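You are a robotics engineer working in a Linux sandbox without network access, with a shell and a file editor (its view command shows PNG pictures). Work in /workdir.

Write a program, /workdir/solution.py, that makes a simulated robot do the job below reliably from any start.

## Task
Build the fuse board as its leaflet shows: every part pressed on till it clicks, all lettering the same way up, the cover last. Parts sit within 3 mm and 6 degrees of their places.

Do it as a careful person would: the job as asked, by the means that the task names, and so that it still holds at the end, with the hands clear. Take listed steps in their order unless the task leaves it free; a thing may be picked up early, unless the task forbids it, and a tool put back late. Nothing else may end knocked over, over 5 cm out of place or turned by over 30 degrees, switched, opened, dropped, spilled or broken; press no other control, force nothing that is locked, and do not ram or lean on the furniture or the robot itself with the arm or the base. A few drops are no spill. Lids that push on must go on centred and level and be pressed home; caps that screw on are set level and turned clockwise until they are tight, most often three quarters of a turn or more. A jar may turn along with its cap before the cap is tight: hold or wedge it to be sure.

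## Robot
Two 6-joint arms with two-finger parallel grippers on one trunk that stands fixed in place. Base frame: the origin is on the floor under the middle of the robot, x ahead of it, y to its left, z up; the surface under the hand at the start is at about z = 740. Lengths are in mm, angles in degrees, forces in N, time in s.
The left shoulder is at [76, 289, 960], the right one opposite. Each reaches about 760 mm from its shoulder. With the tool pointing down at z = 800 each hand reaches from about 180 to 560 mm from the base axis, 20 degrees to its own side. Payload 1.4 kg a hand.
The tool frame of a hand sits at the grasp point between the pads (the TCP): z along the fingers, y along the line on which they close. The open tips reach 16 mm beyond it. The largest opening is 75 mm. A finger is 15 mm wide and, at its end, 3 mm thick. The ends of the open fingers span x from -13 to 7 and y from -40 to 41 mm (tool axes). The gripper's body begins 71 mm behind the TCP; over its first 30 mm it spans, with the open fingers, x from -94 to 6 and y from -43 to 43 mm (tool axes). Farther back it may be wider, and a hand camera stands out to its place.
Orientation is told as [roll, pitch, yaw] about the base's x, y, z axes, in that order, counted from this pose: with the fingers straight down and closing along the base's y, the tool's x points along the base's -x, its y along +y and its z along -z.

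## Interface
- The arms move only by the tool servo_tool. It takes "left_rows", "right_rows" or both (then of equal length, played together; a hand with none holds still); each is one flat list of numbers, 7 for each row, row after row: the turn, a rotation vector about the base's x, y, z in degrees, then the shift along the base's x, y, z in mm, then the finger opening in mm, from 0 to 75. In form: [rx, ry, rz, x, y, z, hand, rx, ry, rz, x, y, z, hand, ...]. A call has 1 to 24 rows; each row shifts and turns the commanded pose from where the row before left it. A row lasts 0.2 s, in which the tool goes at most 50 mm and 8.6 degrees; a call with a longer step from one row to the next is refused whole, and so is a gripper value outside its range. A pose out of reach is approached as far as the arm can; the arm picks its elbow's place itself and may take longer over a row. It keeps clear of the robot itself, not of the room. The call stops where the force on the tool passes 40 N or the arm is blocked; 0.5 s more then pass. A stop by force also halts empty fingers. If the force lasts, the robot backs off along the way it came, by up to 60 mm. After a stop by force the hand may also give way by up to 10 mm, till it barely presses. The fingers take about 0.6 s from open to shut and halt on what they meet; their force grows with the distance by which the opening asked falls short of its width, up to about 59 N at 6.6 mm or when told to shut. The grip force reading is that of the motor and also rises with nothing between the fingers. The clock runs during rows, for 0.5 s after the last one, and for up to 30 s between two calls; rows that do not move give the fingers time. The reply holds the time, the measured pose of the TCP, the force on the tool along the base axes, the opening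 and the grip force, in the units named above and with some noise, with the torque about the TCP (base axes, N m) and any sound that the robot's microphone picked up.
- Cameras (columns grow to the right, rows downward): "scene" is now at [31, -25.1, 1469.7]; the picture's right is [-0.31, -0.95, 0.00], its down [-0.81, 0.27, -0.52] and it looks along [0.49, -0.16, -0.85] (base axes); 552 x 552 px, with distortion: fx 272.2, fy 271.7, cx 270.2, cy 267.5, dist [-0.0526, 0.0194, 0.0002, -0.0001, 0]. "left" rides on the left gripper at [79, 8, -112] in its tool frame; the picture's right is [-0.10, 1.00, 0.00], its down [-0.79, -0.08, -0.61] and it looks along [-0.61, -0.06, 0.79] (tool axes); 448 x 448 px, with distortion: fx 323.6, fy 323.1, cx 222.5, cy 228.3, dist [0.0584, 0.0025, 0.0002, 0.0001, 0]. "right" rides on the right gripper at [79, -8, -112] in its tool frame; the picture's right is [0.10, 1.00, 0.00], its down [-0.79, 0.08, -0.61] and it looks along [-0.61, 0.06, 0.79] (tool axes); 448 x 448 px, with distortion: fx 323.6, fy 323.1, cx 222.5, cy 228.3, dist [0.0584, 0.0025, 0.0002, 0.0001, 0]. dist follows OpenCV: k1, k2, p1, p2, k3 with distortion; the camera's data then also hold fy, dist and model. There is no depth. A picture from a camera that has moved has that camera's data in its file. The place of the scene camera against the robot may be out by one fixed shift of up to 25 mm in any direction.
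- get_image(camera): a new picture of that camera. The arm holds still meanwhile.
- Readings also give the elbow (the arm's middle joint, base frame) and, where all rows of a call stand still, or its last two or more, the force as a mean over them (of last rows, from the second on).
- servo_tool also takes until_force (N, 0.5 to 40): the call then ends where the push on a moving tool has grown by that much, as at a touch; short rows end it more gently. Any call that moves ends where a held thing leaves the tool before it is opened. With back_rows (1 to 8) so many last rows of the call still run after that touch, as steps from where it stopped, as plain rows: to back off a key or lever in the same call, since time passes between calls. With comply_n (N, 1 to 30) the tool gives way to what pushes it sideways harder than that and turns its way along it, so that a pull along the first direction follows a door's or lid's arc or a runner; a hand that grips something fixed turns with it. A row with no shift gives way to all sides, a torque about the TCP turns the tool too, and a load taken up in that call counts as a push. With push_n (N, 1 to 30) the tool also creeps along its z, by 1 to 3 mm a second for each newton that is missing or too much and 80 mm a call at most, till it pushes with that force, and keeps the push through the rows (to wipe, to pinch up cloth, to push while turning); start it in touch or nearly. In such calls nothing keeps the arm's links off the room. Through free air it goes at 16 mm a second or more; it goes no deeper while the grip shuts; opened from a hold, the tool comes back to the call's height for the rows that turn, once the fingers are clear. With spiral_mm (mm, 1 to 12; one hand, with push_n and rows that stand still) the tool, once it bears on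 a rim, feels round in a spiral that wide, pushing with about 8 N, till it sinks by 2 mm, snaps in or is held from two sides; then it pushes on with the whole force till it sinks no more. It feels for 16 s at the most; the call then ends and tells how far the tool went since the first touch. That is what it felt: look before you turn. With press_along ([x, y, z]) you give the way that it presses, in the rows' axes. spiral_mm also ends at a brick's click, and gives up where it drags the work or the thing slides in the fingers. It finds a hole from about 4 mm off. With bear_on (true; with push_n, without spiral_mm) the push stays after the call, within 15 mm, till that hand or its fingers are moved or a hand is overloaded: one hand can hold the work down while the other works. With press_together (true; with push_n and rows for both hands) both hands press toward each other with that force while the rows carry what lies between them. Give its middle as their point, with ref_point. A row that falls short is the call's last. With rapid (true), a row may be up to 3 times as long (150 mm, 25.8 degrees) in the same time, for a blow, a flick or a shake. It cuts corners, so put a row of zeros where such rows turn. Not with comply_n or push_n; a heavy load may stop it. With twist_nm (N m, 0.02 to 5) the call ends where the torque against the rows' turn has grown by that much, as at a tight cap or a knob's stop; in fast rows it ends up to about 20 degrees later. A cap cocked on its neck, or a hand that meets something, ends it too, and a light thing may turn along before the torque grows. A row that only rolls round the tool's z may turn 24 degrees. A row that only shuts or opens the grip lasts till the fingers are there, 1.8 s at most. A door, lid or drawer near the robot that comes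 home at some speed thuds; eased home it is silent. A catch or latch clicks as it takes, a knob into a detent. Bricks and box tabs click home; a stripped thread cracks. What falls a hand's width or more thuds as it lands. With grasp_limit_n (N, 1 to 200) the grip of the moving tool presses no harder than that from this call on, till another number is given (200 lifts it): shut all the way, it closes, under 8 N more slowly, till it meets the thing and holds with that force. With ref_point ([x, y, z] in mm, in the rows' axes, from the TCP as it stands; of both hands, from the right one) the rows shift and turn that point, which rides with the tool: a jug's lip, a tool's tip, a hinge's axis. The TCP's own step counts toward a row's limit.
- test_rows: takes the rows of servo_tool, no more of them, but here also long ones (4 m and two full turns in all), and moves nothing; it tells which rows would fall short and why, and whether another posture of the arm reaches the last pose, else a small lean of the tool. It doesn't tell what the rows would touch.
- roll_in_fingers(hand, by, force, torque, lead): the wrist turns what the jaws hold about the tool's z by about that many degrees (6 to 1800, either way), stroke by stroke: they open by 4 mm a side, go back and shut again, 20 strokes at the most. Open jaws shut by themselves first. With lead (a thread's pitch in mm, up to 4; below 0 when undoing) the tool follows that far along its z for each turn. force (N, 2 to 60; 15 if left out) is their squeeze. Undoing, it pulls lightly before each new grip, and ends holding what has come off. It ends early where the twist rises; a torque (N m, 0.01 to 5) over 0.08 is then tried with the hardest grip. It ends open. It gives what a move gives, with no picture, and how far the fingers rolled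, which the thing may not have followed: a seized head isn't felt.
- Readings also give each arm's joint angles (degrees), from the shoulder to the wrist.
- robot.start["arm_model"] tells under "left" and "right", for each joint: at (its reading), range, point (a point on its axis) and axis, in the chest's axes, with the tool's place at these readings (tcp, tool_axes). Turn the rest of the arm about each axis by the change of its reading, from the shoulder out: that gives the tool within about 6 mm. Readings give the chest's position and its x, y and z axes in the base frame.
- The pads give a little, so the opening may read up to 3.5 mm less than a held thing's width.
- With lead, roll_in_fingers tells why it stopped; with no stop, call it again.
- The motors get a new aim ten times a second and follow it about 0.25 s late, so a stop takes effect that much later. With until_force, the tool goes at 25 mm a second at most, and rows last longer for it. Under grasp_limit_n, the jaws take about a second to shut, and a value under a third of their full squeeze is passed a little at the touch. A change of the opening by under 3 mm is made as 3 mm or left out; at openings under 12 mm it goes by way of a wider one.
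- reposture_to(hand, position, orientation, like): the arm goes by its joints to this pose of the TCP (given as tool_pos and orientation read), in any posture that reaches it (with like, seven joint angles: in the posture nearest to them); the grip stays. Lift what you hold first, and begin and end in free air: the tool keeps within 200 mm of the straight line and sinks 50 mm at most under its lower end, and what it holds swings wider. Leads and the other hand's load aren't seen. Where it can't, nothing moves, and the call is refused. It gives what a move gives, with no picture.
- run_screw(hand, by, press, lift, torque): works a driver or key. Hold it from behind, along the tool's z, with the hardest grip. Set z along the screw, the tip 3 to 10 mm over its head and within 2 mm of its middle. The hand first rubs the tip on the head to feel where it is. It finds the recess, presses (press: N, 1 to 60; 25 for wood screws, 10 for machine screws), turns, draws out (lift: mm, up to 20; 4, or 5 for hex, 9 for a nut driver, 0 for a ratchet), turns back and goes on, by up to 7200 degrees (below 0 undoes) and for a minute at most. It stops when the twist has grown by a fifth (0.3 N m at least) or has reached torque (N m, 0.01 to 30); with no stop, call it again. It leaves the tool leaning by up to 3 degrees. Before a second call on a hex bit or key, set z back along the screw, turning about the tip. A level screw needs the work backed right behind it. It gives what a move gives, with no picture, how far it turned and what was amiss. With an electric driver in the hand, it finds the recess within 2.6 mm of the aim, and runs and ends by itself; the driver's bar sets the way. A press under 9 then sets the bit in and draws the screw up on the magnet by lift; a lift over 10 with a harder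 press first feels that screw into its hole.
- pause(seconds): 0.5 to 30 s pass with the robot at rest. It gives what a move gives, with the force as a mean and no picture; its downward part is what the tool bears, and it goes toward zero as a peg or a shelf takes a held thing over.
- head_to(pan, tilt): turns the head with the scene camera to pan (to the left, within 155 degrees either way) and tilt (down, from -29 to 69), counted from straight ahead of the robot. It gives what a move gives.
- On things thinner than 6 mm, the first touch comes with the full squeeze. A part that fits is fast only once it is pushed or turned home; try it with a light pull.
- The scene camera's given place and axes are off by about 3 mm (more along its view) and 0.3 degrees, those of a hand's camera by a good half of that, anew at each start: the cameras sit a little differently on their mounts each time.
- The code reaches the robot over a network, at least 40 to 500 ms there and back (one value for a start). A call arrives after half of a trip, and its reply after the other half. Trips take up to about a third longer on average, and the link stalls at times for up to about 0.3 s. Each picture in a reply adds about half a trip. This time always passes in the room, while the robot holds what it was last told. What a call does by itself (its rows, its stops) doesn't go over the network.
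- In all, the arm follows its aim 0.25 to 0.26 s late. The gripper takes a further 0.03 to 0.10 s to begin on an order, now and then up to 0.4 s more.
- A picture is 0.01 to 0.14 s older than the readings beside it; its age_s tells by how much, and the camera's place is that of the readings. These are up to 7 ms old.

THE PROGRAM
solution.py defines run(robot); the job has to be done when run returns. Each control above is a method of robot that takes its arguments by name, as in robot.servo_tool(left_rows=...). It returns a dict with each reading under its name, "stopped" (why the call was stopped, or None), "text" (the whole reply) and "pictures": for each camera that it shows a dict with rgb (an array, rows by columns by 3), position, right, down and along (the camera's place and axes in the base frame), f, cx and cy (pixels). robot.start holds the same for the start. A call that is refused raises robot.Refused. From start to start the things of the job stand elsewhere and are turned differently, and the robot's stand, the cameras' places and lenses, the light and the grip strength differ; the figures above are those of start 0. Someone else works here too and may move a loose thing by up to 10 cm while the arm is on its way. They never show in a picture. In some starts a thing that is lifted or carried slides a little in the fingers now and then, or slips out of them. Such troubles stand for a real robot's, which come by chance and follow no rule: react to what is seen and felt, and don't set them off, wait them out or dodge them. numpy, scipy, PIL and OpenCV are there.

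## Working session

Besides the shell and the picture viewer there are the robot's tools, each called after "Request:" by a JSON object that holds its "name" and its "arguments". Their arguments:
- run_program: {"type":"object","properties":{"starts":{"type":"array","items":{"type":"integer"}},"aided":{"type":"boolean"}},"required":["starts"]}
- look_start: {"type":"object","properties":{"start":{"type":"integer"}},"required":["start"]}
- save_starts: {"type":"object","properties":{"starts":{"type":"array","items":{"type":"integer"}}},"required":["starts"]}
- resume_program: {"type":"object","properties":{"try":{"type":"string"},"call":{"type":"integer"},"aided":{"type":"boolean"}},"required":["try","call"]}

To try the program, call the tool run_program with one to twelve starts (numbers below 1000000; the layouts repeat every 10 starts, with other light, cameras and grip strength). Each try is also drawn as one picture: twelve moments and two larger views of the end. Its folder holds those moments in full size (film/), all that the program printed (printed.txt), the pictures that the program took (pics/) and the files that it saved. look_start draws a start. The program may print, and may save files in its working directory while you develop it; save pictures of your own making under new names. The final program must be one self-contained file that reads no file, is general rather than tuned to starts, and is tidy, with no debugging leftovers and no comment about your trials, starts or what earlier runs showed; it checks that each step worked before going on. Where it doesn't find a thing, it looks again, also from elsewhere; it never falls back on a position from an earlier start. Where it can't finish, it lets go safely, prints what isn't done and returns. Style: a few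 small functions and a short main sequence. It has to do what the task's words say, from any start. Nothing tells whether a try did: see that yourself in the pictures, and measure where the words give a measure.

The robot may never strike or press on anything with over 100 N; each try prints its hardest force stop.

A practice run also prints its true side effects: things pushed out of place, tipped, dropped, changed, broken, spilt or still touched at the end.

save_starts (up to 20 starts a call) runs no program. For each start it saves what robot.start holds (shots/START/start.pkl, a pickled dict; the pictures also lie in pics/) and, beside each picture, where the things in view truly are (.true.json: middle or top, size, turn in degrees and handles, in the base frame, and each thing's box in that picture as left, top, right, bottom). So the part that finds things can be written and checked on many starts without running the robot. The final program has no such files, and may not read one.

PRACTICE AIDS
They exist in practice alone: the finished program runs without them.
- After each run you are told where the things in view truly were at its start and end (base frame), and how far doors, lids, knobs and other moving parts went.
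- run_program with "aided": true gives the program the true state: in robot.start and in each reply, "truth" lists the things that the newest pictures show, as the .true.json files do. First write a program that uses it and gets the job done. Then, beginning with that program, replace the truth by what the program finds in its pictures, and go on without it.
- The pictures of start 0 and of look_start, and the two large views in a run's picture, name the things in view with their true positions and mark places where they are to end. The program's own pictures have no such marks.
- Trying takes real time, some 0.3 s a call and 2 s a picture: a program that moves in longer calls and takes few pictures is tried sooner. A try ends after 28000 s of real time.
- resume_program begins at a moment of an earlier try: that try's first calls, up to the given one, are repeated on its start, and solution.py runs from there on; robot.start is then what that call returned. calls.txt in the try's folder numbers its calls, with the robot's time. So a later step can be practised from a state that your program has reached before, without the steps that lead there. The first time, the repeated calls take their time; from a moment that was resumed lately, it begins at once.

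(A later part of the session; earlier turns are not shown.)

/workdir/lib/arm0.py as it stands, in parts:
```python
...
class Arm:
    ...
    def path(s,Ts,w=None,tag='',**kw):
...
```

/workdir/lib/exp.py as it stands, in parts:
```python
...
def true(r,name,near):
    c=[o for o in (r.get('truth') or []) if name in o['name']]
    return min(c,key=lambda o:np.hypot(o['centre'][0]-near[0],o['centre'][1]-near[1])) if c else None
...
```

View /workdir/m.png

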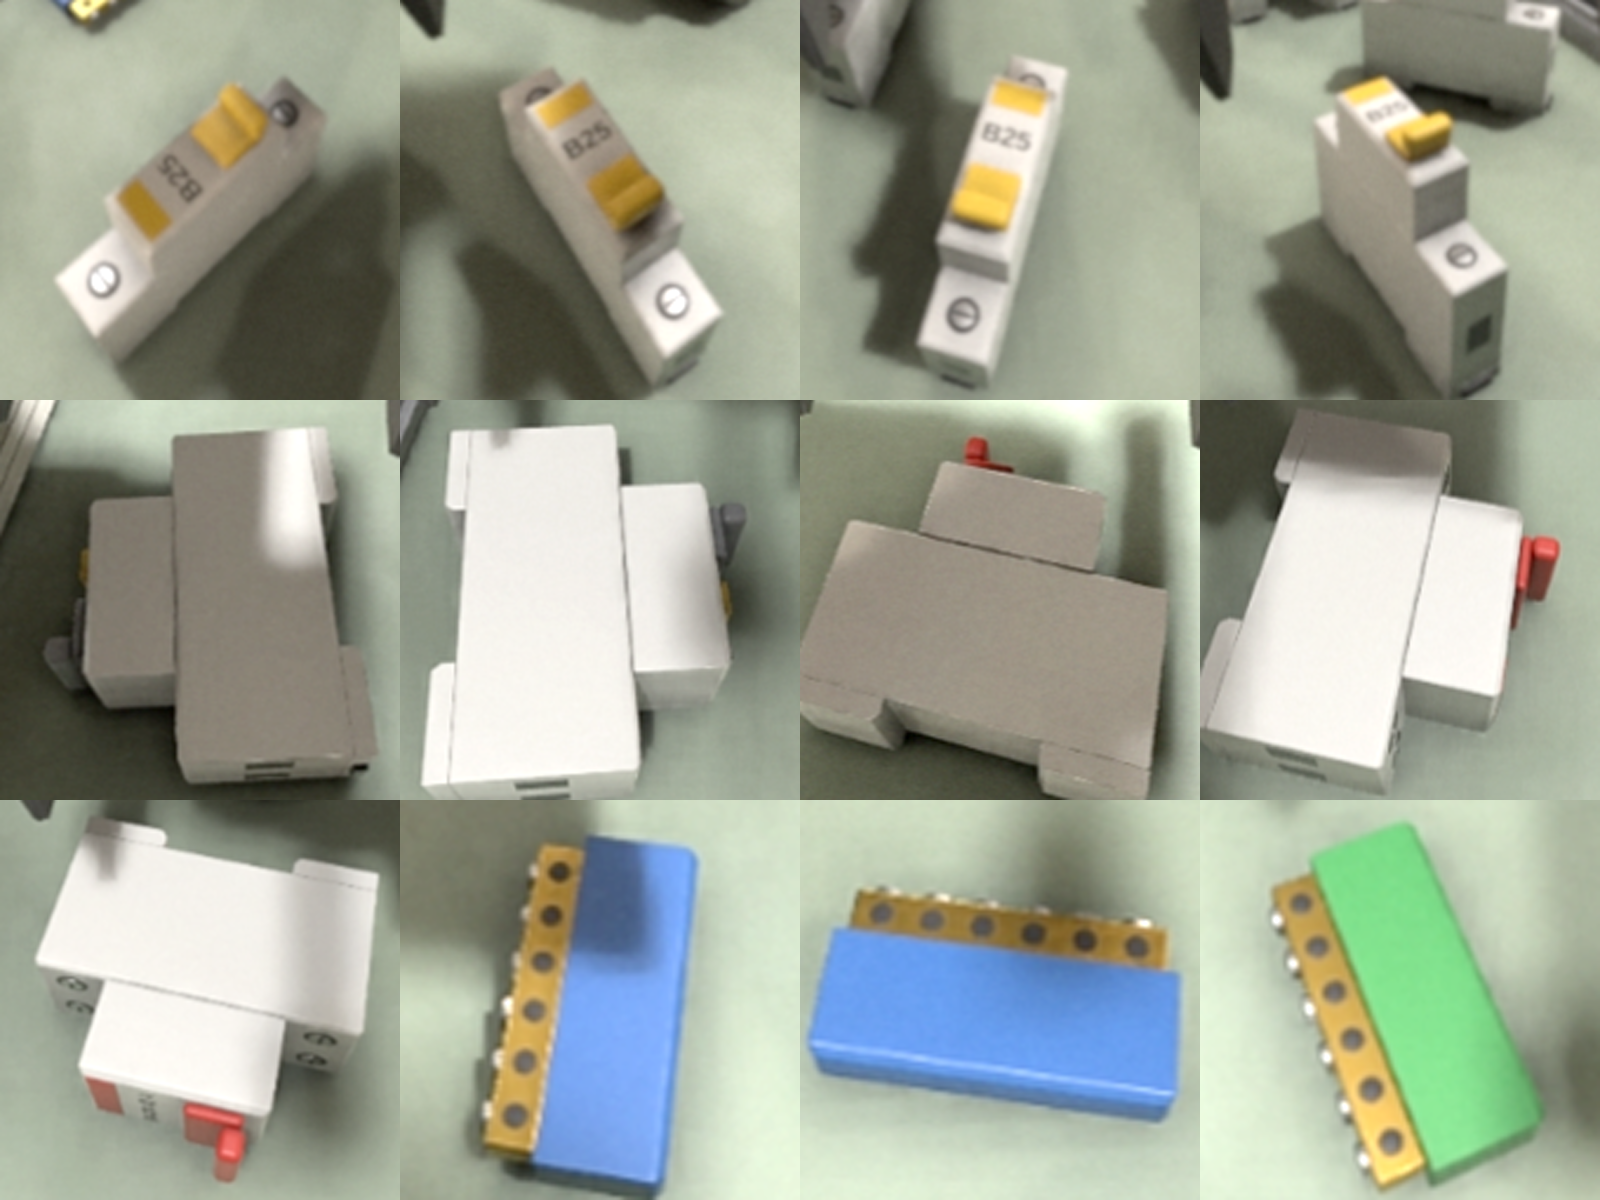

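```bash
mkdir -p /workdir/src; cd /workdir/src; cat > a_geom.py <<'E'
"""Builds the fuse board.

The head camera finds the things on the table. A planner chooses grasps and, where a part lies on its
side or too far off, places to put it down on the way. Each grasp and each fit is steered by matching
a model of the thing to the hand camera's picture. A part is hooked into its place and pressed till it clicks.
"""
import itertools

import cv2
import numpy as np
from numpy.linalg import inv, norm
from scipy.spatial.transform import Rotation

TABLE = 740.0


class Trouble(Exception):
    """A step did not work; look again and try anew."""


# ---------------------------------------------------------------- poses (4 x 4, mm and degrees)

def rot(*vector):
    return Rotation.from_rotvec(vector, degrees=True).as_matrix()


def rotvec(R):
    return Rotation.from_matrix(R).as_rotvec(degrees=True)


def pose(place=(0, 0, 0), R=np.eye(3)):
    T = np.eye(4)
    T[:3, :3], T[:3, 3] = R, place
    return T


def apply(T, points):
    return points @ np.swapaxes(T[..., :3, :3], -1, -2) + (T[:3, 3] if T.ndim == 2 else T[..., None, :3, 3])


def unit(v):
    return v / np.maximum(norm(v, axis=-1, keepdims=True), 1e-9)


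def raised(T, height):
    return pose((0, 0, height)) @ T


def backed(tool, way):
    return tool @ pose((0, 0, -way))


def nudged(T, change, about):
    """T shifted by change[:3] and turned by change[3:] about a point."""
    R = rot(*change[3:])
    return pose(about - R @ about + change[:3], R) @ T


def apart(A, B):
    return norm(B[:3, 3] - A[:3, 3]), norm(rotvec(B[:3, :3] @ A[:3, :3].T))


def between(A, B, share):
    turn = rotvec(B[:3, :3] @ A[:3, :3].T)
    return pose(A[:3, 3] + share * (B[:3, 3] - A[:3, 3]), rot(*share * turn) @ A[:3, :3])


# ---------------------------------------------------------------- the arms' kinematics

DOWN = np.diag([-1.0, 1, -1])
SHOULDER = {'left': np.array([60, 300, 960.0]), 'right': np.array([60, -300, 960.0])}
SENSE = {'left': np.array([-1, 1, 1, 1, -1, -1]), 'right': np.ones(6)}
ZERO = np.array([0, 0, 90, 90, 90, 0])
LOW, HIGH = np.array([-148, -88, 2, -88, 2, -118]), np.array([173, 118, 175, 88, 178, 118])
AXES = np.array([(0, 0, 1), (0, 1, 0), (0, 1, 0), (0, 1, 0), (-1, 0, 0), (0, 0, -1)])
LINKS = [(0, 0, 0), (20, 0, 0), (0, 0, 264), (245, 0, 60), (0, 0, -74), (0, 0, 0)]


def chain(side, q):
    """The frames of the six joints and of the tool."""
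    frames = [pose(SHOULDER[side])]
    for link, axis, angle in zip(LINKS, AXES, (q - ZERO) * SENSE[side]):
        frames.append(frames[-1] @ pose(link, rot(*axis * angle)))
    return frames[1:] + [frames[-1] @ pose((-44, 0, -166.3), DOWN)]


def tool_at(side, q):
    return chain(side, q)[-1]


def joints_for(side, T):
    """Joint angles for tool poses; nan where they are out of reach."""
    R = T[..., :3, :3]
    x, y, z = np.moveaxis(T[..., :3, 3] - R @ (44, 0, 166.3) - SHOULDER[side], -1, 0)
    swing = np.arctan2(y, x)
    c, s, M = np.cos(swing)[..., None], np.sin(swing)[..., None], R @ DOWN
    out, across = c * M[..., 0, :] + s * M[..., 1, :], c * M[..., 1, :] - s * M[..., 0, :]
    pitch = np.arctan2(out[..., 2], M[..., 2, 2])
    r, z = np.hypot(x, y) - 20 + 74 * np.sin(pitch), z + 74 * np.cos(pitch)
    upper, fore = 264, np.hypot(245, 60)
    bend = (r * r + z * z - upper ** 2 - fore ** 2) / (2 * upper * fore)
    bend = np.arccos(np.where(abs(bend) <= 1, bend, np.nan))
    shoulder = np.arctan2(r, z) - np.arctan2(fore * np.sin(bend), upper + fore * np.cos(bend))
    elbow = bend - np.arctan2(245, 60)
    angles = [swing, shoulder, elbow, pitch - shoulder - elbow,
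              np.arcsin(np.clip(across[..., 2], -1, 1)), -np.arctan2(across[..., 0], across[..., 1])]
    return ZERO + SENSE[side] * np.degrees(np.stack(angles, -1))


def leeway(q):
    """Degrees left to the nearest joint limit or to the stretched elbow."""
    room = np.minimum(np.minimum(q - LOW, HIGH - q).min(-1), (q[..., 2] - 22) / 2)
    return np.where(np.isnan(room), -99, room)
E
cat > b_model.py <<'E'
from a_geom import *
# ---------------------------------------------------------------- models of the things and of the hand

# log brightness, greenness, warmth
COLOURS = dict(table=(-.5, .1, .02), white=(0, 0, .02), back=(-.7, 0, -.03), rail=(-.55, .05, .15),
               black=(-1.8, 0, 0), grey=(-1, 0, -.03), yellow=(-.7, .4, .8), blue=(-.8, 0, -.45),
               green=(-.9, .5, -.05), red=(-1, -.5, .6), brass=(-.5, .25, .6))
NAMES, TINTS = list(COLOURS), np.array(list(COLOURS.values()))
CORNERS = np.array(list(itertools.product((0, 1), repeat=3)))


def box(x, y, z, colour, mirror=''):
    """Boxes from three ranges (a number n stands for -n to n), with their mirror images."""
    spans = np.array([(-s, s) if np.isscalar(s) else s for s in (x, y, z)], float)
    signs = itertools.product(*[(1, -1) if a in mirror else (1,) for a in 'xyz'])
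    return [(np.sort(spans * np.array(s)[:, None]), colour) for s in signs]


def shifted(boxes, by):
    return [(spans + np.array(by)[:, None], colour) for spans, colour in boxes]


def spread(low, high, step):
    counts = np.maximum(1, np.round((high - low) / step)).astype(int)
    ticks = [a + (b - a) * (np.arange(n) + .5) / n for a, b, n in zip(low, high, counts)]
    return np.stack(np.meshgrid(*ticks), -1).reshape(-1, len(low))


def edge_points(low, high, step):
    """Points on a box's edges: each with the edge's direction and the way out of the box."""
    for along, corner in itertools.product(range(3), CORNERS):
        if corner[along] == 0 and high[along] - low[along] >= 4 and (corner | (high - low > .3)).all():
            way, start = np.eye(3)[along], np.where(corner, high, low)
            for p in spread(start + way, start + way * (high[along] - low[along] - 1), step):
                yield p, way, (2 * corner - 1) * (1 - way)


class Shape:
    """A thing's form and colours, made of boxes."""

    def __init__(self, boxes, step):
        self.boxes = boxes
        self.low, self.high = np.array([b[0] for b in boxes]).transpose(2, 0, 1)
        self.colour = np.array([NAMES.index(b[1]) for b in boxes])
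        self.bounds = np.array([self.low.min(0), self.high.max(0)])
        self.mid = self.bounds.mean(0)
        self.corners = np.where(CORNERS, self.high[:, None], self.low[:, None])
        edges = np.array([e for lo, hi in zip(self.low, self.high) for e in edge_points(lo, hi, step)])
        self.points, self.ways, _ = edges[~self.holds(edges[:, 0], -.3)].transpose(1, 0, 2)

    def holds(self, points, grown=0.0):
        points = points[..., None, :]
        return ((points > self.low - grown) & (points < self.high + grown)).all(-1).any(-1)

    def cast(self, T, rays, shrunk=0.0):
        """Distance, colour and normal where rays from the origin meet the shape at T."""
        eye, ways = inv(T)[:3, 3], rays @ T[:3, :3]
        rate = (1 / np.where(abs(ways) < 1e-9, 1e-9, ways)).T.astype(np.float32)[:, :, None]
        a, b = ((side - eye).T.astype(np.float32)[:, None] * rate for side in (self.low + shrunk, self.high - shrunk))
        near = np.minimum(a, b)
        far = near.max(0)
        far[(far > np.maximum(a, b).min(0)) | (far < 0)] = np.inf
        ray, first = np.arange(len(rays)), far.argmin(1)
        face = near[:, ray, first].argmax(0)
        return far[ray, first], self.colour[first], T[:3, :3].T[face] * -np.sign(rate[face, ray])

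    def resting(self, rest, spots, yaws):
        """Poses with the face that `rest` turns down on the table and the middle over the spots."""
        T = np.tile(np.eye(4), (len(spots), 1, 1))
        T[:, :3, :3] = Rotation.from_rotvec(np.outer(yaws, (0, 0, 1)), degrees=True).as_matrix() @ rest
        T[:, :2, 3] = spots - T[:, :2, :3] @ self.mid
        T[:, 2, 3] = TABLE - (self.corners @ rest[2]).min()
        return T

    def settled(self, T):
        """The resting pose nearest to T."""
        up = np.round(T[2, :3] / abs(T[2, :3]).max() * .51)
        rest = Rotation.align_vectors([(0, 0, 1), (1, 0, 0)], [up, np.roll(up, 1)])[0].as_matrix()
        return self.resting(rest, apply(T, self.mid)[None, :2], [rotvec(T[:3, :3] @ rest.T)[2]])[0]


def back_boxes():
    holder = (box(31, (7, 9), (3.5, 8.3), 'back', 'y') + box((29, 31), 9, (3.5, 8.3), 'back', 'x'))
    lines = [b for x in (-54, -18, 0, 18, 36, 54, 72) for b in box((x - .5, x + .5), (-63, -46), (3.7, 3.8), 'grey')]
    return (box(109, 81, (0, 3.5), 'back') + box((101.5, 109), 81, (0, 12), 'back', 'x')
            + box(109, (73.6, 81), (0, 12), 'back', 'y') + box((102.6, 105.2), 77.2, (12, 17), 'back', 'x')
            + box(105.2, (74.6, 77.2), (12, 17), 'back', 'y') + box((91, 100), 19.8, (3.5, 24), 'back', 'x')
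            + box(91, 12.5, (3.5, 4.4), 'rail') + box(91, (12.5, 17.5), (3.5, 10.8), 'rail', 'y')
            + box(90, (-63, -46), (3.5, 3.7), 'white') + lines
            + shifted(holder, (-44, 59, 0)) + shifted(holder, (44, 59, 0)))


def module_boxes(width, colour):
    x = width / 2
    return (box(x, 41, (5, 44), 'white') + box(x, (18, 41), (0, 5), 'white', 'y') + box(x, 22.5, (44, 66), 'white')
            + box(x - 2.7, (-15.5, -3.6), (66, 69), colour) + box(x - 3, (-17.6, -12.7), (69, 76), colour)
            + box(x - 2, (14.2, 20.2), (66, 66.2), colour))


def bar_boxes(colour):
    return box(28, 6, (0, 20), colour) + box(26, 4, (20, 27), 'brass')


def cover_boxes():
    return (box(109, (23.2, 81), (44.5, 47), 'white', 'y') + box((90.4, 109), 81, (44.5, 47), 'white', 'x')
            + box(109, (78.5, 81), (0, 47), 'white', 'y') + box((106.5, 109), 81, (0, 47), 'white', 'x')
            + box(29.2, (50.5, 55.6), (47, 63), 'grey', 'y') + box((99.6, 104.6), 21.3, (47, 63), 'grey', 'x'))


def leaflet_boxes():
    return [b for k in range(8) for b in box(210, (-60 + 15 * k, 62), (33 * k, 33 * k + 33), 'white')]


# A finger's sections from tip to root: z, x from, x to, thickness (tool axes).
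FINGER = [(17, -6, 6, 3), (11, -10, 6, 4), (5, -14, 7, 5), (-8, -22, 7, 7), (-26, -36, 7, 13), (-46, -52, 7, 21),
          (-66, -66, 7, 30)]
BODY = np.vstack([np.stack(np.meshgrid(*ticks), -1).reshape(-1, 3) for ticks in (
    [(-94, -44, 6), (-45, 0, 45), (-71, -101)], [(-84, -4), (-36, 36), (-140, -190)], [(65, 93), (-22, 22), (-98, -126)])])


def finger_points(opening):
    """The corners of the fingers' sections: finger, section, corner, xyz."""
    return np.array([[[(x, k * (opening / 2 + y), z) for x in (x0, x1) for y in (0, thick)]
                      for z, x0, x1, thick in FINGER] for k in (-1, 1)], float)


def hand_points(opening):
    return np.vstack([finger_points(opening).reshape(-1, 3), BODY])


class Grasp:
    """A tool pose in a thing's frame, with the fingertips at `centre`."""

    def __init__(self, shape, hold, angle, flip):
        centre, axis, self.width, self.cost = hold
        self.axis, self.angle = axis, angle
        R = {'x': rot(0, 0, 90), 'y': np.eye(3), 'z': rot(90, 0, 0)}[axis] @ rot(0, angle, 0) @ rot(0, 0, flip) @ DOWN
        way, tips = R[:, 2], apply(pose(centre, R), np.array([(-6, 0, 6), (6, 0, 6)]))
        beyond = (tips - np.where(way > 0, shape.bounds[1] - 2, shape.bounds[0] + 2)) / np.where(abs(way) > .1, way, np.inf)
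        self.T = backed(pose(centre, R), 11 + max(0, beyond.max()))
        self.opening = min(75, self.width + 20)
        self.points = apply(self.T, hand_points(self.opening))
        self.clear = not shape.holds(self.points, 1).any()


class Kind:
    """A sort of thing: its shape, the faces it may rest on and the ways to hold it."""

    def __init__(self, name, boxes, step, rests=(), holds=(), turns=360):
        self.name, self.shape, self.turns = name, Shape(boxes, step), turns
        self.rests = [np.eye(3)] + [rot(*r) for r in rests]
        every = [Grasp(self.shape, h, a, f) for h in holds for a in np.arange(-135, 136, 7.5) for f in (0, 180)]
        self.grasps = [g for g in every if g.clear]


def module(name, width, colour):
    holds = [((0, 0, 57), 'y', 45, 0), ((0, 0, 54), 'x', width, .6), ((0, 33, 22), 'z', 44, 2), ((0, -33, 22), 'z', 44, 2),
             ((0, 28, 32), 'x', width, 1.5), ((0, -28, 32), 'x', width, 1.5)]
    return Kind(name, module_boxes(width, colour), 2, [(0, -90, 0), (0, 90, 0)], holds)


def bar(name, colour):
    return Kind(name, bar_boxes(colour), 1.5, [(90, 0, 0)], [((0, 0, 13), 'x', 56, 0), ((0, 0, 15), 'y', 12, 0),
                                                          ((0, 0, 13.5), 'z', 27.5, 1)])


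BACK = Kind('back', back_boxes(), 4, holds=[((0, 0, 10.5), 'y', 35, 0)])
COVER = Kind('cover', cover_boxes(), 4, holds=[((0, y, 56), 'y', 5, 0) for y in (-53, 53)], turns=180)
LEAFLET = Kind('leaflet', leaflet_boxes(), 30)
NEUTRAL, EARTH = bar('blue neutral bar', 'blue'), bar('green earth bar', 'green')
MAIN, FAULT = module('main isolator', 35.6, 'red'), module('fault current breaker', 35.6, 'grey')
B25, B20, B16, B6 = (module(c + ' breaker', 17.6, c) for c in ('yellow', 'blue', 'black', 'green'))

# The leaflet's steps: each part and its place in the back's frame (x along the rail, y toward the holders).
STEPS = [(NEUTRAL, (-44, 59, 3.5)), (EARTH, (44, 59, 3.5)), (MAIN, (-72, 0, 5.3)), (FAULT, (-36, 0, 5.3)),
         (B25, (-9, 0, 5.3)), (B20, (9, 0, 5.3)), (B16, (27, 0, 5.3)), (B16, (45, 0, 5.3)),
         (B6, (63, 0, 5.3)), (B6, (81, 0, 5.3)), (COVER, (0, 0, 12))]


class Thing:
    """A thing on the table. The back carries the parts that are fast on it in its shape."""

    def __init__(self, kind, T):
        self.kind, self.shape, self.T = kind, kind.shape, T
        self.checked = False

    @property
    def spot(self):
        return apply(self.T, self.shape.mid)[:2]
E
cat > d_plan.py <<'E'
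from b_model import *
# ---------------------------------------------------------------- planning

CELL, MAP_START, MAP_SIZE = 4.0, np.array([-200.0, -1000.0]), (300, 500)
SIDES = ('right', 'left')
LOOK_FROM = 75
MOVE_COST = 6


def cells(points):
    index = np.clip((points[..., :2] - MAP_START) / CELL + .5, 0, np.array(MAP_SIZE) - 1).astype(int)
    return index[..., 0], index[..., 1]


def disc(radius):
    return cv2.getStructuringElement(cv2.MORPH_ELLIPSE, (2 * int(radius / CELL) + 1,) * 2)


class Ground:
    """How high the things on the table stand, and how much bare table there is around each spot."""

    def __init__(self, things, bare):
        tops = np.zeros(MAP_SIZE, np.float32)
        for corners in sorted((c for t in things for c in apply(t.T, t.shape.corners)), key=lambda c: c[:, 2].max()):
            outline = cv2.convexHull(np.int32(np.column_stack(cells(corners)[::-1])))
            cv2.fillConvexPoly(tops, outline, float(corners[:, 2].max() - TABLE + 6))
        self.room = cv2.distanceTransform(np.uint8(bare & (tops == 0)), cv2.DIST_L2, 5) * CELL
        self.tops = {margin: cv2.dilate(tops, disc(margin)) + TABLE for margin in (4, 16)}

    def clearance(self, points, margin):
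        return (points[..., 2] - self.tops[margin][cells(points)]).min(-1)


def grasp_costs(kind, poses, ground):
    """How awkward each grasp is, by pose, arm and grasp; inf where it can't be done."""
    grasps = np.array([g.T for g in kind.grasps])
    points = np.array([g.points for g in kind.grasps])
    points[:, :, 2] += 0
    lean = np.degrees(np.arccos(np.clip(-poses[:, 2, :3] @ grasps[:, :3, 2].T, -1, 1)))
    costs = np.full((len(poses), 2, len(grasps)), np.inf)
    p, g = np.nonzero(lean < 61)
    tools = poses[p] @ grasps[g]
    for arm, side in enumerate(SIDES):
        free = np.minimum(leeway(joints_for(side, tools)), leeway(joints_for(side, backed(tools, LOOK_FROM))) + 2)
        costs[p, arm, g] = np.where(free > 4, (lean[p, g] / 35) ** 2 + np.maximum(0, 1 - free / 20) ** 2 * 5, np.inf)
    p, g = np.nonzero(np.isfinite(costs).any(1))
    for part in np.array_split(np.arange(len(p)), len(p) // 4000 + 1):
        hand = apply(poses[p[part]], points[g[part]])
        hand[:, -len(BODY):, 2] -= 10
        way = (poses[p[part], :3, :3] @ grasps[g[part], :3, 2:3]).transpose(0, 2, 1)
        hand = np.concatenate([hand - k * way for k in (0, 35, LOOK_FROM)], 1)
        cost = np.where(ground.clearance(hand, 4) > 0, 3.0 * (ground.clearance(hand, 16) <= 0), np.inf)
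        costs[p[part], :, g[part]] += cost[:, None]
    return costs + [g.cost for g in kind.grasps]


def places(kind, ground, rests, count=2500):
    """Random free places to put a thing down, and a cost for how cramped each is."""
    rng = np.random.default_rng(0)
    low, high = kind.shape.bounds
    outline = np.array([e[0] for e in edge_points(low, high, 20)] + list(np.where(CORNERS, high, low)))
    poses = np.vstack([kind.shape.resting(rest, rng.uniform((220, -560), (560, 200), (20 * count, 2)),
                                          rng.uniform(0, 360, 20 * count)) for rest in rests])
    poses = rng.permutation(poses[ground.room[cells(poses[:, :3, :3] @ kind.shape.mid + poses[:, :3, 3])] > 20])
    room = ground.room[cells(apply(poses, outline))].min(1)
    return poses[room > 14][:count], np.maximum(0, (40 - room[room > 14][:count]) / 15) ** 2


def fit_cost(kind, grasp, seat):
    """How well a grasp suits pressing the part on: upright, clear of its neighbour, the camera over the board."""
    inward = grasp.T[:2, 0] @ seat[:2] < 0
    if abs(grasp.angle) > 23 or grasp.axis != 'y' and kind not in (NEUTRAL, EARTH) or grasp.axis == 'z':
        return np.inf
    if kind in (B25, B20, B16, B6) and (grasp.points[grasp.points[:, 2] < 72, 0] < -11).any():
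        return np.inf
    return (grasp.angle / 12) ** 2 + (grasp.axis == 'x') + (not inward)


def plan(thing, ground, goals, goal_costs):
    """The first move of the cheapest way to a goal: cost, side, grasp, the pose to go to, and whether it is a goal."""
    kind = thing.kind
    spots, cramped = places(kind, ground, kind.rests)
    cramped = cramped + norm(spots[:, :2, 3] - thing.spot, axis=1) / 400 + MOVE_COST
    start, stops = grasp_costs(kind, thing.T[None], ground)[0], grasp_costs(kind, spots, ground)
    ends = goal_costs
    for _ in range(3):
        onward = (stops + ends.min(0)).min((1, 2)) + cramped
        ends = np.concatenate([goal_costs, stops + onward[:, None, None]])
    end, arm, grasp = np.unravel_index((start + ends).argmin(), ends.shape)
    return ((start + ends).min(), SIDES[arm], kind.grasps[grasp], np.vstack([goals, spots])[end], end < len(goals))


def plan_fit(thing, ground, board, seat):
    kind = thing.kind
    goals = np.array([board.T @ pose(seat, rot(0, 0, turn)) for turn in range(0, 360, kind.turns)])
    costs = grasp_costs(kind, goals, Ground([], np.ones(MAP_SIZE, bool)))
    return plan(thing, ground, goals, costs + [fit_cost(kind, g, np.array(seat)) for g in kind.grasps])


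def unhandy(poses):
    """How badly the back lies for the right arm, which does best with the rail across its reach."""
    out = poses[..., :2, 3] - SHOULDER['right'][:2]
    askew = np.degrees(np.arcsin(np.clip((unit(out) * poses[..., :2, 0]).sum(-1), -1, 1)))
    return ((norm(out, axis=-1) - 410) / 35) ** 2 + (askew / 11) ** 2


def plan_back(board, ground):
    """A move that brings the back to a handier place, or None if it lies well enough."""
    goals, cramped = places(BACK, ground, BACK.rests, 5000)
    turn = np.degrees(np.arccos(np.clip(goals[:, :2, 0] @ board.T[:2, 0], -1, 1)))
    costs = unhandy(goals) + cramped + norm(goals[:, :2, 3] - board.spot, axis=1) / 50 + turn / 90
    costs = grasp_costs(BACK, goals, ground) + grasp_costs(BACK, board.T[None], ground) + costs[:, None, None]
    if not costs.size or costs.min() + 3 > unhandy(board.T):
        return None
    goal, arm, grasp = np.unravel_index(costs.argmin(), costs.shape)
    return SIDES[arm], BACK.grasps[grasp], goals[goal]
E
cat > ../tplan.py <<'E'
import sys;sys.path.insert(0,'/workdir/src')
import time;t0=time.time()
from d_plan import *
import json,glob,pickle
print('import',time.time()-t0,[len(k.grasps) for k in (BACK,COVER,NEUTRAL,MAIN,B6)])
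KIND={'fuse board back':BACK,'fuse board cover':COVER,'blue neutral bar':NEUTRAL,'green earth bar':EARTH,'main isolator':MAIN,'fault current breaker':FAULT,'yellow lever breaker':B25,'blue lever breaker':B20,'black lever breaker':B16,'green lever breaker':B6,'fuse board leaflet':LEAFLET}
def true_pose(k,o):
    rest=np.eye(3);yaw=o['yaw']
    if o['tilt']>60:
        if k in(NEUTRAL,EARTH):rest=rot(90,0,0)
        else:rest=rot(0,-90,0);yaw+=180
    return k.shape.resting(rest,np.array([o['centre'][:2]]),[yaw])[0]
def layout(s):
    out={}
    for f in glob.glob(f'/workdir/shots/{s%10}/pics/*.true.json')+glob.glob(f'/workdir/shots/{s%10+10}/pics/*.true.json'):
        for o in json.load(open(f))['things']:
            if o['name'] in KIND: out[o['name'],round(o['centre'][0]/8),round(o['centre'][1]/8)]=o
    return [Thing(KIND[o['name']],true_pose(KIND[o['name']],o)) for o in out.values()]
def yaw(T): return np.degrees(np.arctan2(T[1,0],T[0,0]))
if __name__=='__main__':
  for s in map(int,sys.argv[1:]):
    things=layout(s)
    gx,gy=np.meshgrid(*[MAP_START[i]+CELL*np.arange(MAP_SIZE[i]) for i in(0,1)],indexing='ij')
    cover=[t for t in things if t.kind is COVER][0]
    bare=(gx>cover.spot[0]-105)&(gy>-570)&(gy<250)&(gx<800)
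    board=[t for t in things if t.kind is BACK][0]
    print('== layout',s,len(things),[ (t.spot.round(),round(yaw(t.T))) for t in things if t.kind is LEAFLET],'unhandy %.1f'%unhandy(board.T))
    t0=time.time();m=plan_back(board,Ground([t for t in things if t is not board],bare))
    if m: print('  back',board.spot,round(yaw(board.T)),'->',m[2][:2,3].round(),round(yaw(m[2])),m[0],m[1].angle,'unhandy %.1f'%unhandy(m[2]),'%.1fs'%(time.time()-t0));board.T=m[2]
    for kind,seat in STEPS:
        line='';t0=time.time()
        for n in range(5):
            c=[(plan_fit(t,Ground([o for o in things if o is not t],bare),board,seat),t) for t in things if t.kind is kind]
            (cost,side,g,T,done),t=min(c,key=lambda o:o[0][0])
            lean=lambda T:np.degrees(np.arccos(-(T@g.T)[2,2].clip(-1,1)))
            if n==0:line='%s %.1f:'%(t.spot.round(),cost)
            line+=' [%s %s%+.0f %.0f/%.0f%s]'%(side[0],g.axis,g.angle,lean(t.T),lean(T),'' if done else ' to %d,%d'%tuple(T[:2,3]))
            t.T=T
            if done or not np.isfinite(cost):break
        things.remove(t);board.shape=Shape(board.shape.boxes+shifted(kind.shape.boxes,seat),30)
        print('  %-8s'%kind.name[:8],line,'%.1fs'%(time.time()-t0))
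E
cd ..; python3 tplan.py 0 1 2 7
```

```text
import 0.9263472557067871 [2, 44, 222, 338, 352]
== layout 0 12 [] unhandy 28.3
  back [ 454. -106.] 174 -> [ 454. -117.] 108 right 0.0 unhandy 1.0 0.4s
  blue neu [ 355. -254.] inf: [r x-135 135/135] 1.7s
  green ea [ 474. -263.] inf: [r x-135 135/135] 1.7s
  main iso [ 581. -471.] inf: [r y-105 165/105] 2.9s
  fault cu [ 586. -358.] 13.2: [r y+60 30/60 to 512,-305] [r y+8 8/8] 4.4s
  yellow b [358.  87.] 4.1: [r y+8 8/8] 2.9s
  blue bre [517.  88.] 7.6: [l y-15 15/15 to 320,-107] [r y+0 0/0] 5.3s
  black br [382.  20.] 6.1: [l y+0 0/0 to 350,45] [r y+0 0/0] 10.5s
  black br [508.  35.] 7.7: [l y-15 15/15 to 323,39] [r y+0 0/0] 5.4s
  green br [441. 187.] 6.5: [l y+0 0/0 to 341,52] [r y+0 0/0] 10.2s
  green br [594. 204.] 9.0: [l x-22 23/23 to 344,53] [r y+0 0/0] 5.0s
  cover    [ 370. -433.] 1.0: [r y+0 0/0] 0.9s
== layout 1 12 [] unhandy 2.4
  blue neu [ 498. -413.] inf: [r x-135 135/135] 1.7s
  green ea [554. 128.] inf: [r x-135 135/135] 1.6s
  main iso [ 630. -574.] 27.2: [r z+52 38/37 to 358,-97] [l y+45 45/45 to 326,-105] [r y+0 0/0] 8.0s
  fault cu [ 590. -383.] 10.5: [r y+52 38/52 to 349,-59] [r y+0 0/0] 4.9s
  yellow b [361.  28.] 4.3: [r y+22 23/23] 2.9s
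  blue bre [501.  53.] 6.9: [l y-8 8/8 to 338,6] [r y+0 0/0] 5.4s
  black br [466.  -6.] 1.7: [r y+8 8/8] 5.2s
  black br [606. -44.] 10.6: [r x-30 30/30 to 414,-11] [r y+0 0/0] 5.0s
  green br [340. 114.] 5.3: [r y+22 23/23] 5.1s
  green br [691.  60.] 16.3: [r x-52 53/53 to 399,-4] [r y+0 0/0] 5.2s
  cover    [ 364. -456.] 1.0: [r y+0 0/0] 0.8s
== layout 2 12 [] unhandy 8.1
  back [ 516. -132.] -90 -> [ 493. -152.] -72 right 0.0 unhandy 1.9 0.2s
  blue neu [307. -69.] inf: [r x-135 135/135] 1.6s
  green ea [ 360. -177.] inf: [r x-135 135/135] 1.7s
  main iso [ 659. -378.] 23.0: [r z+60 30/30 to 574,-496] [r y+60 30/60 to 350,-232] [r y+0 0/0] 8.3s
  fault cu [ 538. -324.] 17.0: [r y+98 8/8 to 552,-402] [r y+52 38/53 to 349,-225] [r y+0 0/0] 7.4s
  yellow b [468. 123.] 7.6: [l y+0 0/0 to 318,42] [r y+0 0/0] 5.4s
  blue bre [592.  87.] 10.4: [l y-30 30/30 to 322,-47] [r y+0 0/0] 5.2s
  black br [408.  19.] 6.3: [l y-8 8/8 to 390,16] [r y+0 0/0] 10.5s
  black br [529.  15.] 8.0: [l y-30 30/30 to 376,22] [r y+0 0/0] 5.2s
  green br [363. 118.] 6.4: [l y+0 0/0 to 338,70] [r y+0 0/0] 10.3s
  green br [556. 212.] 7.7: [l y-8 8/8 to 394,23] [r y-8 8/8] 5.1s
  cover    [ 379. -423.] 1.0: [r y+0 0/0] 0.7s
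== layout 7 12 [] unhandy 44.7
  back [ 494. -150.] 1 -> [ 469. -160.] -77 right 0.0 unhandy 0.7 0.2s
  blue neu [ 333. -211.] inf: [r x-135 135/135] 1.8s
  green ea [321.  -3.] inf: [r x-135 135/135] 1.9s
  main iso [ 585. -462.] 11.4: [r y+60 30/60 to 336,-27] [r y+0 0/0] 5.6s
  fault cu [ 569. -316.] 18.1: [r y+105 15/15 to 561,-306] [r y+45 45/45 to 545,-342] [r y+8 8/8] 7.8s
  yellow b [456. -19.] 3.6: [r y+8 8/8] 3.0s
  blue bre [558. 104.] 8.7: [l x-22 23/23 to 399,-7] [r y+0 0/0] 5.3s
  black br [418.  74.] 1.1: [r y+8 8/8] 5.3s
  black br [591. -12.] 10.0: [r y+45 45/45 to 392,17] [r y+0 0/0] 5.6s
  green br [517.  46.] 7.5: [l y-15 15/15 to 338,6] [r y+0 0/0] 10.4s
  green br [719. 132.] inf: [r y-135 135/135] 2.5s
  cover    [ 370. -415.] 1.0: [r y+0 0/0] 0.7s/workdir/src/d_plan.py:27: RuntimeWarning: overflow encountered in multiply
  self.room = cv2.distanceTransform(np.uint8(bare & (tops == 0)), cv2.DIST_L2, 5) * CELL
```

```bash
cd /workdir; python3 - <<'E'
s=open('src/b_model.py').read()
s=s.replace("""    [(-94, -44, 6), (-45, 0, 45), (-71, -101)], [(-84, -4), (-36, 36), (-140, -190)], [(65, 93), (-22, 22), (-98, -126)])])""",
"""    [(-94, -44, 6), (-45, 0, 45), (-71, -101)], [(-84, -4), (-36, 36), (-140, -190)], [(70, 88), (-18, 18), (-107,)])])""")
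s=s.replace("[((0, 0, 13), 'x', 56, 0)","[((0, 0, 15), 'x', 56, 0)")
open('src/b_model.py','w').write(s)
s=open('src/d_plan.py').read()
s=s.replace("    points[:, :, 2] += 0\n","").replace("2] -= 10","2] -= 8")
s=s.replace("count=2500","count=1500")
s=s.replace("np.uint8(bare & (tops == 0)), cv2.DIST_L2, 5) * CELL","np.uint8(bare & (tops == 0)), cv2.DIST_L2, 5) * CELL")
s=s.replace("Ground([], np.ones(MAP_SIZE, bool))","Ground([], np.zeros(MAP_SIZE, bool))")
open('src/d_plan.py','w').write(s)
E
cat > t.py <<'E'
from tplan import *
for s,kind,x in ((0,MAIN,581),(7,B6,719)):
    things=layout(s);t=[t for t in things if t.kind is kind and abs(t.spot[0]-x)<5][0]
    gr=Ground([o for o in things if o is not t],np.zeros(MAP_SIZE,bool))
    print(t.spot,yaw(t.T),t.T[:3,:3].round(2))
    for g in kind.grasps:
        T=t.T@g.T;lean=np.degrees(np.arccos(-T[2,2]))
        for side in SIDES:
            q=joints_for(side,T)
            if leeway(q)>-8 and lean<76:
                h=apply(t.T,g.points)
                print(side,g.axis,g.angle,g.T[:3,3].round(),'lean %.0f'%lean,q.round(),'%.0f %.0f'%(leeway(q),leeway(joints_for(side,backed(T,75)))),'clear %.0f'%gr.clearance(h,4))
E
python3 t.py | head -70
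```

```text
import 0.8925778865814209 [2, 44, 222, 338, 352]
[ 581. -471.] 65.0 [[ 0.   -0.91 -0.42]
 [ 0.    0.42 -0.91]
 [ 1.    0.    0.  ]]
right z 120.0 [10. 38. 22.] lean 30 [-15.  49.  87.  14.  95.   9.] 33 37 clear -11
right z 127.5 [ 9. 40. 22.] lean 38 [-15.  45.  98.  -1.  96.   8.] 38 44 clear -13
right z 135.0 [ 8. 41. 22.] lean 45 [-14.  43. 107. -15.  98.   8.] 43 49 clear -17
[719. 132.] -63.0 [[ 0.45  0.89  0.  ]
 [-0.89  0.45  0.  ]
 [ 0.    0.    1.  ]]
left y -75.0 [-11.   0.  60.] lean 75 [  2.  82.  40.  -3.  33. -25.] 9 19 clear 3
left y -67.5 [-11.   0.  62.] lean 68 [  3.  88.  19.  22.  37. -33.] -1 14 clear 21
left x -75.0 [ -0. -11.  57.] lean 75 [ 25.  76.  54. -17. 140.  18.] 16 27 clear -50
left x -67.5 [ -0. -10.  58.] lean 68 [ 24.  76.  46.   1. 136.  25.] 12 23 clear -32
left x -60.0 [ -0. -10.  60.] lean 60 [ 23.  82.  27.  22. 131.  31.] 3 18 clear -13
left x -75.0 [-0. 17. 35.] lean 75 [ 23.  86.  39. -12. 138.  17.] 8 23 clear -22
left x -67.5 [-0. 18. 36.] lean 68 [ 22.  90.  22.  10. 134.  24.] 0 20 clear -4
left x -75.0 [ -0. -39.  35.] lean 75 [ 27.  75.  62. -22. 142.  20.] 20 29 clear -22
left x -67.5 [ -0. -38.  36.] lean 68 [ 26.  74.  56.  -5. 138.  27.] 17 26 clear -4
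left x -60.0 [ -0. -38.  38.] lean 60 [ 25.  76.  46.  12. 133.  33.] 12 22 clear 15
left x -52.5 [ -0. -37.  39.] lean 53 [ 24.  84.  24.  33. 128.  37.] 1 16 clear 24
```

```bash
cd /workdir; sed -i 's/self.opening = min(75, self.width + 20)/self.opening = min(75, self.width + 14)/' src/b_model.py; python3 - <<'E'
s=open('/workdir/tplan.py').read()
s=s.replace("c=[(plan_fit(t,Ground([o for o in things if o is not t],bare),board,seat),t) for t in things if t.kind is kind]","c=[(plan_fit(t,Ground([o for o in things if o is not t],bare),board,seat),t) for t in sorted([t for t in things if t.kind is kind],key=lambda t:norm(t.spot-(60,-300)))[:1]]")
s=s.replace("        print('  %-8s'%kind.name[:8],line,'%.1fs'%(time.time()-t0))","        if n>1 or not np.isfinite(cost) or kind in(NEUTRAL,EARTH,MAIN,FAULT) or 'x' in line: print('  %-8s'%kind.name[:8],line,'%.1fs'%(time.time()-t0))")
open('/workdir/tplan.py','w').write(s)
E
(python3 tplan.py 0 1 2 3 4 > /tmp/a.txt &  python3 tplan.py 5 6 7 8 9 > /tmp/b.txt; wait); cat /tmp/a.txt /tmp/b.txt
```

```text
import 0.9942686557769775 [2, 44, 222, 338, 352]
== layout 0 12 [] unhandy 28.3
  back [ 454. -106.] 174 -> [ 454. -117.] 108 right 0.0 unhandy 1.0 0.4s
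  blue neu [ 355. -254.] 12.9: [l x+45 45/45 to 315,-162] [r y+0 0/0] 2.3s
  green ea [ 474. -263.] 16.2: [r x+75 15/15 to 549,-283] [r x+45 45/45 to 343,-264] [r y+0 0/0] 3.2s
  main iso [ 581. -471.] inf: [r y-105 165/105] 1.8s
  fault cu [ 586. -358.] 13.2: [r y+60 30/60 to 533,-304] [r y+8 8/8] 2.9s
  green br [594. 204.] 9.0: [l x-22 23/23 to 338,61] [r y+0 0/0] 3.2s
== layout 1 12 [] unhandy 2.4
  blue neu [ 498. -413.] 17.9: [r x+90 0/0 to 493,-369] [r x+45 45/45 to 321,-107] [r y+8 7/8] 3.4s
  green ea [554. 128.] 17.1: [l x+105 15/15 to 447,160] [l x+52 37/53 to 318,-55] [r y+0 0/0] 3.3s
  main iso [ 630. -574.] 25.5: [r z+52 38/38 to 369,-65] [r y+45 45/45 to 342,-64] [r y+0 0/0] 5.0s
  fault cu [ 590. -383.] 10.0: [r y+45 45/45 to 529,-373] [r y+8 8/8] 3.2s
  black br [606. -44.] 10.6: [r x-30 30/30 to 401,-14] [r y+0 0/0] 3.2s
  green br [691.  60.] 15.9: [r x-60 60/60 to 365,44] [r y+0 0/0] 3.2s
== layout 2 12 [] unhandy 8.1
  back [ 516. -132.] -90 -> [ 493. -152.] -72 right 0.0 unhandy 1.9 0.4s
  blue neu [307. -69.] 13.2: [l x+45 45/45 to 322,-52] [r y+0 0/0] 2.4s
  green ea [ 360. -177.] 18.8: [r x+82 8/8 to 363,-230] [r x+45 45/45 to 336,-230] [r x-15 15/15] 3.5s
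  main iso [ 659. -378.] 22.9: [r z+60 30/30 to 537,-497] [r y+52 37/53 to 354,-245] [r y+0 0/0] 5.6s
  fault cu [ 538. -324.] 17.5: [r y+98 8/8 to 537,-497] [r y+38 52/38 to 353,-228] [r y+0 0/0] 4.7s
== layout 3 12 [] unhandy 23.8
  back [ 448. -156.] 164 -> [ 453. -175.] 101 right 0.0 unhandy 0.4 0.4s
  blue neu [ 272. -144.] 9.6: [l x+45 45/45 to 301,-95] [r y+0 0/0] 2.3s
  green ea [257.  26.] 9.5: [r x+45 45/45 to 283,6] [r y+0 0/0] 2.2s
  main iso [ 502. -526.] 18.7: [r y+105 15/15 to 507,-525] [r y+60 30/60 to 312,-274] [r y+0 0/0] 5.7s
  fault cu [ 523. -359.] 13.9: [r y+60 30/60 to 297,-109] [r y+0 0/0] 3.1s
  blue bre [595.  52.] 10.0: [l x-30 30/30 to 314,-44] [r y+0 0/0] 3.5s
== layout 4 12 [] unhandy 10.8
  back [ 369. -137.] -93 -> [ 361. -140.] -73 right 0.0 unhandy 5.0 0.4s
  blue neu [230.  25.] 13.4: [l x+45 45/45 to 245,32] [r y+0 0/0] 2.2s
  green ea [ 481. -299.] 16.3: [r x+90 0/0 to 477,-298] [r x+45 45/45 to 245,19] [r y+0 0/0] 3.0s
  main iso [ 476. -404.] 15.4: [r y+90 0/0 to 472,-442] [r y+45 45/45 to 479,-419] [r y+0 0/0] 3.9s
  fault cu [ 518. -143.] 16.6: [r y+105 15/15 to 541,-293] [r y+45 45/45 to 491,-347] [r y+0 0/0] 3.7s
import 1.0151069164276123 [2, 44, 222, 338, 352]
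== layout 5 13 [(array([ 734., -132.]), -94)] unhandy 8.6
  back [ 470. -163.] 77 -> [ 442. -147.] 115 right 0.0 unhandy 0.1 0.6s
  blue neu [281.  12.] 9.5: [l x+38 52/38 to 295,-3] [r y+0 0/0] 2.0s
  green ea [ 255. -134.] 9.4: [l x+45 45/45 to 275,-118] [r y+0 0/0] 2.2s
  main iso [ 670. -446.] 9.8: [r y+45 45/45 to 502,-405] [r y+0 0/0] 3.0s
  fault cu [ 265. -255.] 19.6: [r y+75 15/15 to 557,-296] [r y+45 45/45 to 495,-360] [r y+0 0/0] 5.1s
== layout 6 12 [] unhandy 7.5
  back [ 512. -153.] -94 -> [ 501. -145.] -76 right 0.0 unhandy 2.9 0.3s
  blue neu [ 313. -216.] 15.2: [l x+45 45/45 to 363,144] [r x-15 15/15] 2.1s
  green ea [ 348. -103.] 12.8: [r x+45 45/45 to 355,-239] [r x-15 15/15] 2.3s
  main iso [ 597. -469.] 24.2: [r z+98 8/8 to 373,-278] [r y+45 45/45 to 351,-222] [r y+8 8/8] 5.5s
  fault cu [ 609. -326.] 11.4: [r y+60 30/60 to 361,-239] [r y+8 8/8] 3.6s
  green br [654. 179.] 10.7: [l x-38 38/38 to 371,54] [r y+0 0/0] 3.1s
== layout 7 12 [] unhandy 44.7
  back [ 494. -150.] 1 -> [ 469. -160.] -77 right 0.0 unhandy 0.7 0.4s
  blue neu [ 333. -211.] 11.2: [l x+38 52/38 to 313,-126] [r y+0 0/0] 2.3s
  green ea [321.  -3.] 12.4: [l x+45 45/45 to 317,10] [r y+0 0/0] 2.4s
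  main iso [ 585. -462.] 11.1: [r y+52 37/53 to 319,17] [r y+0 0/0] 3.6s
  fault cu [ 569. -316.] 18.0: [r y+105 15/15 to 547,-308] [r y+52 37/53 to 334,-35] [r y+0 0/0] 5.1s
  blue bre [558. 104.] 8.5: [l x-22 23/23 to 404,-3] [r y+0 0/0] 3.5s
  green br [719. 132.] 16.9: [l x-60 60/60 to 414,24] [r y+0 0/0] 3.3s
== layout 8 12 [] unhandy 4.0
  blue neu [544. -35.] 11.0: [l x+45 45/45 to 280,-104] [r y+0 0/0] 2.1s
  green ea [ 272. -206.] 9.4: [l x+45 45/45 to 281,-167] [r y+0 0/0] 1.9s
  main iso [ 539. -502.] 18.3: [r y+105 15/15 to 523,-437] [r y+45 45/45 to 488,-516] [r y+8 8/8] 4.0s
  fault cu [ 501. -314.] 9.3: [r y+45 45/45 to 504,-315] [r y+0 0/0] 2.5s
== layout 9 12 [] unhandy 50.2
  back [ 482. -199.] -179 -> [ 529. -210.] 111 right 0.0 unhandy 4.5 0.3s
  blue neu [341. -33.] 15.4: [r x+90 0/0 to 358,-39] [l x+45 45/45 to 344,-21] [r y+0 0/0] 3.5s
  green ea [ 331. -210.] 15.5: [r x+90 0/0 to 352,-200] [l x+45 45/45 to 330,-142] [r y+0 0/0] 3.4s
  main iso [ 641. -478.] 12.6: [r y+60 30/60 to 369,-245] [r y+8 8/8] 4.0s
  fault cu [ 540. -437.] 18.8: [r y+105 15/15 to 385,-263] [r y+45 45/45 to 359,-213] [r y+8 8/8] 5.5s
  blue bre [586.  86.] 9.6: [l x-30 30/30 to 367,49] [r y+0 0/0] 3.9s
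```

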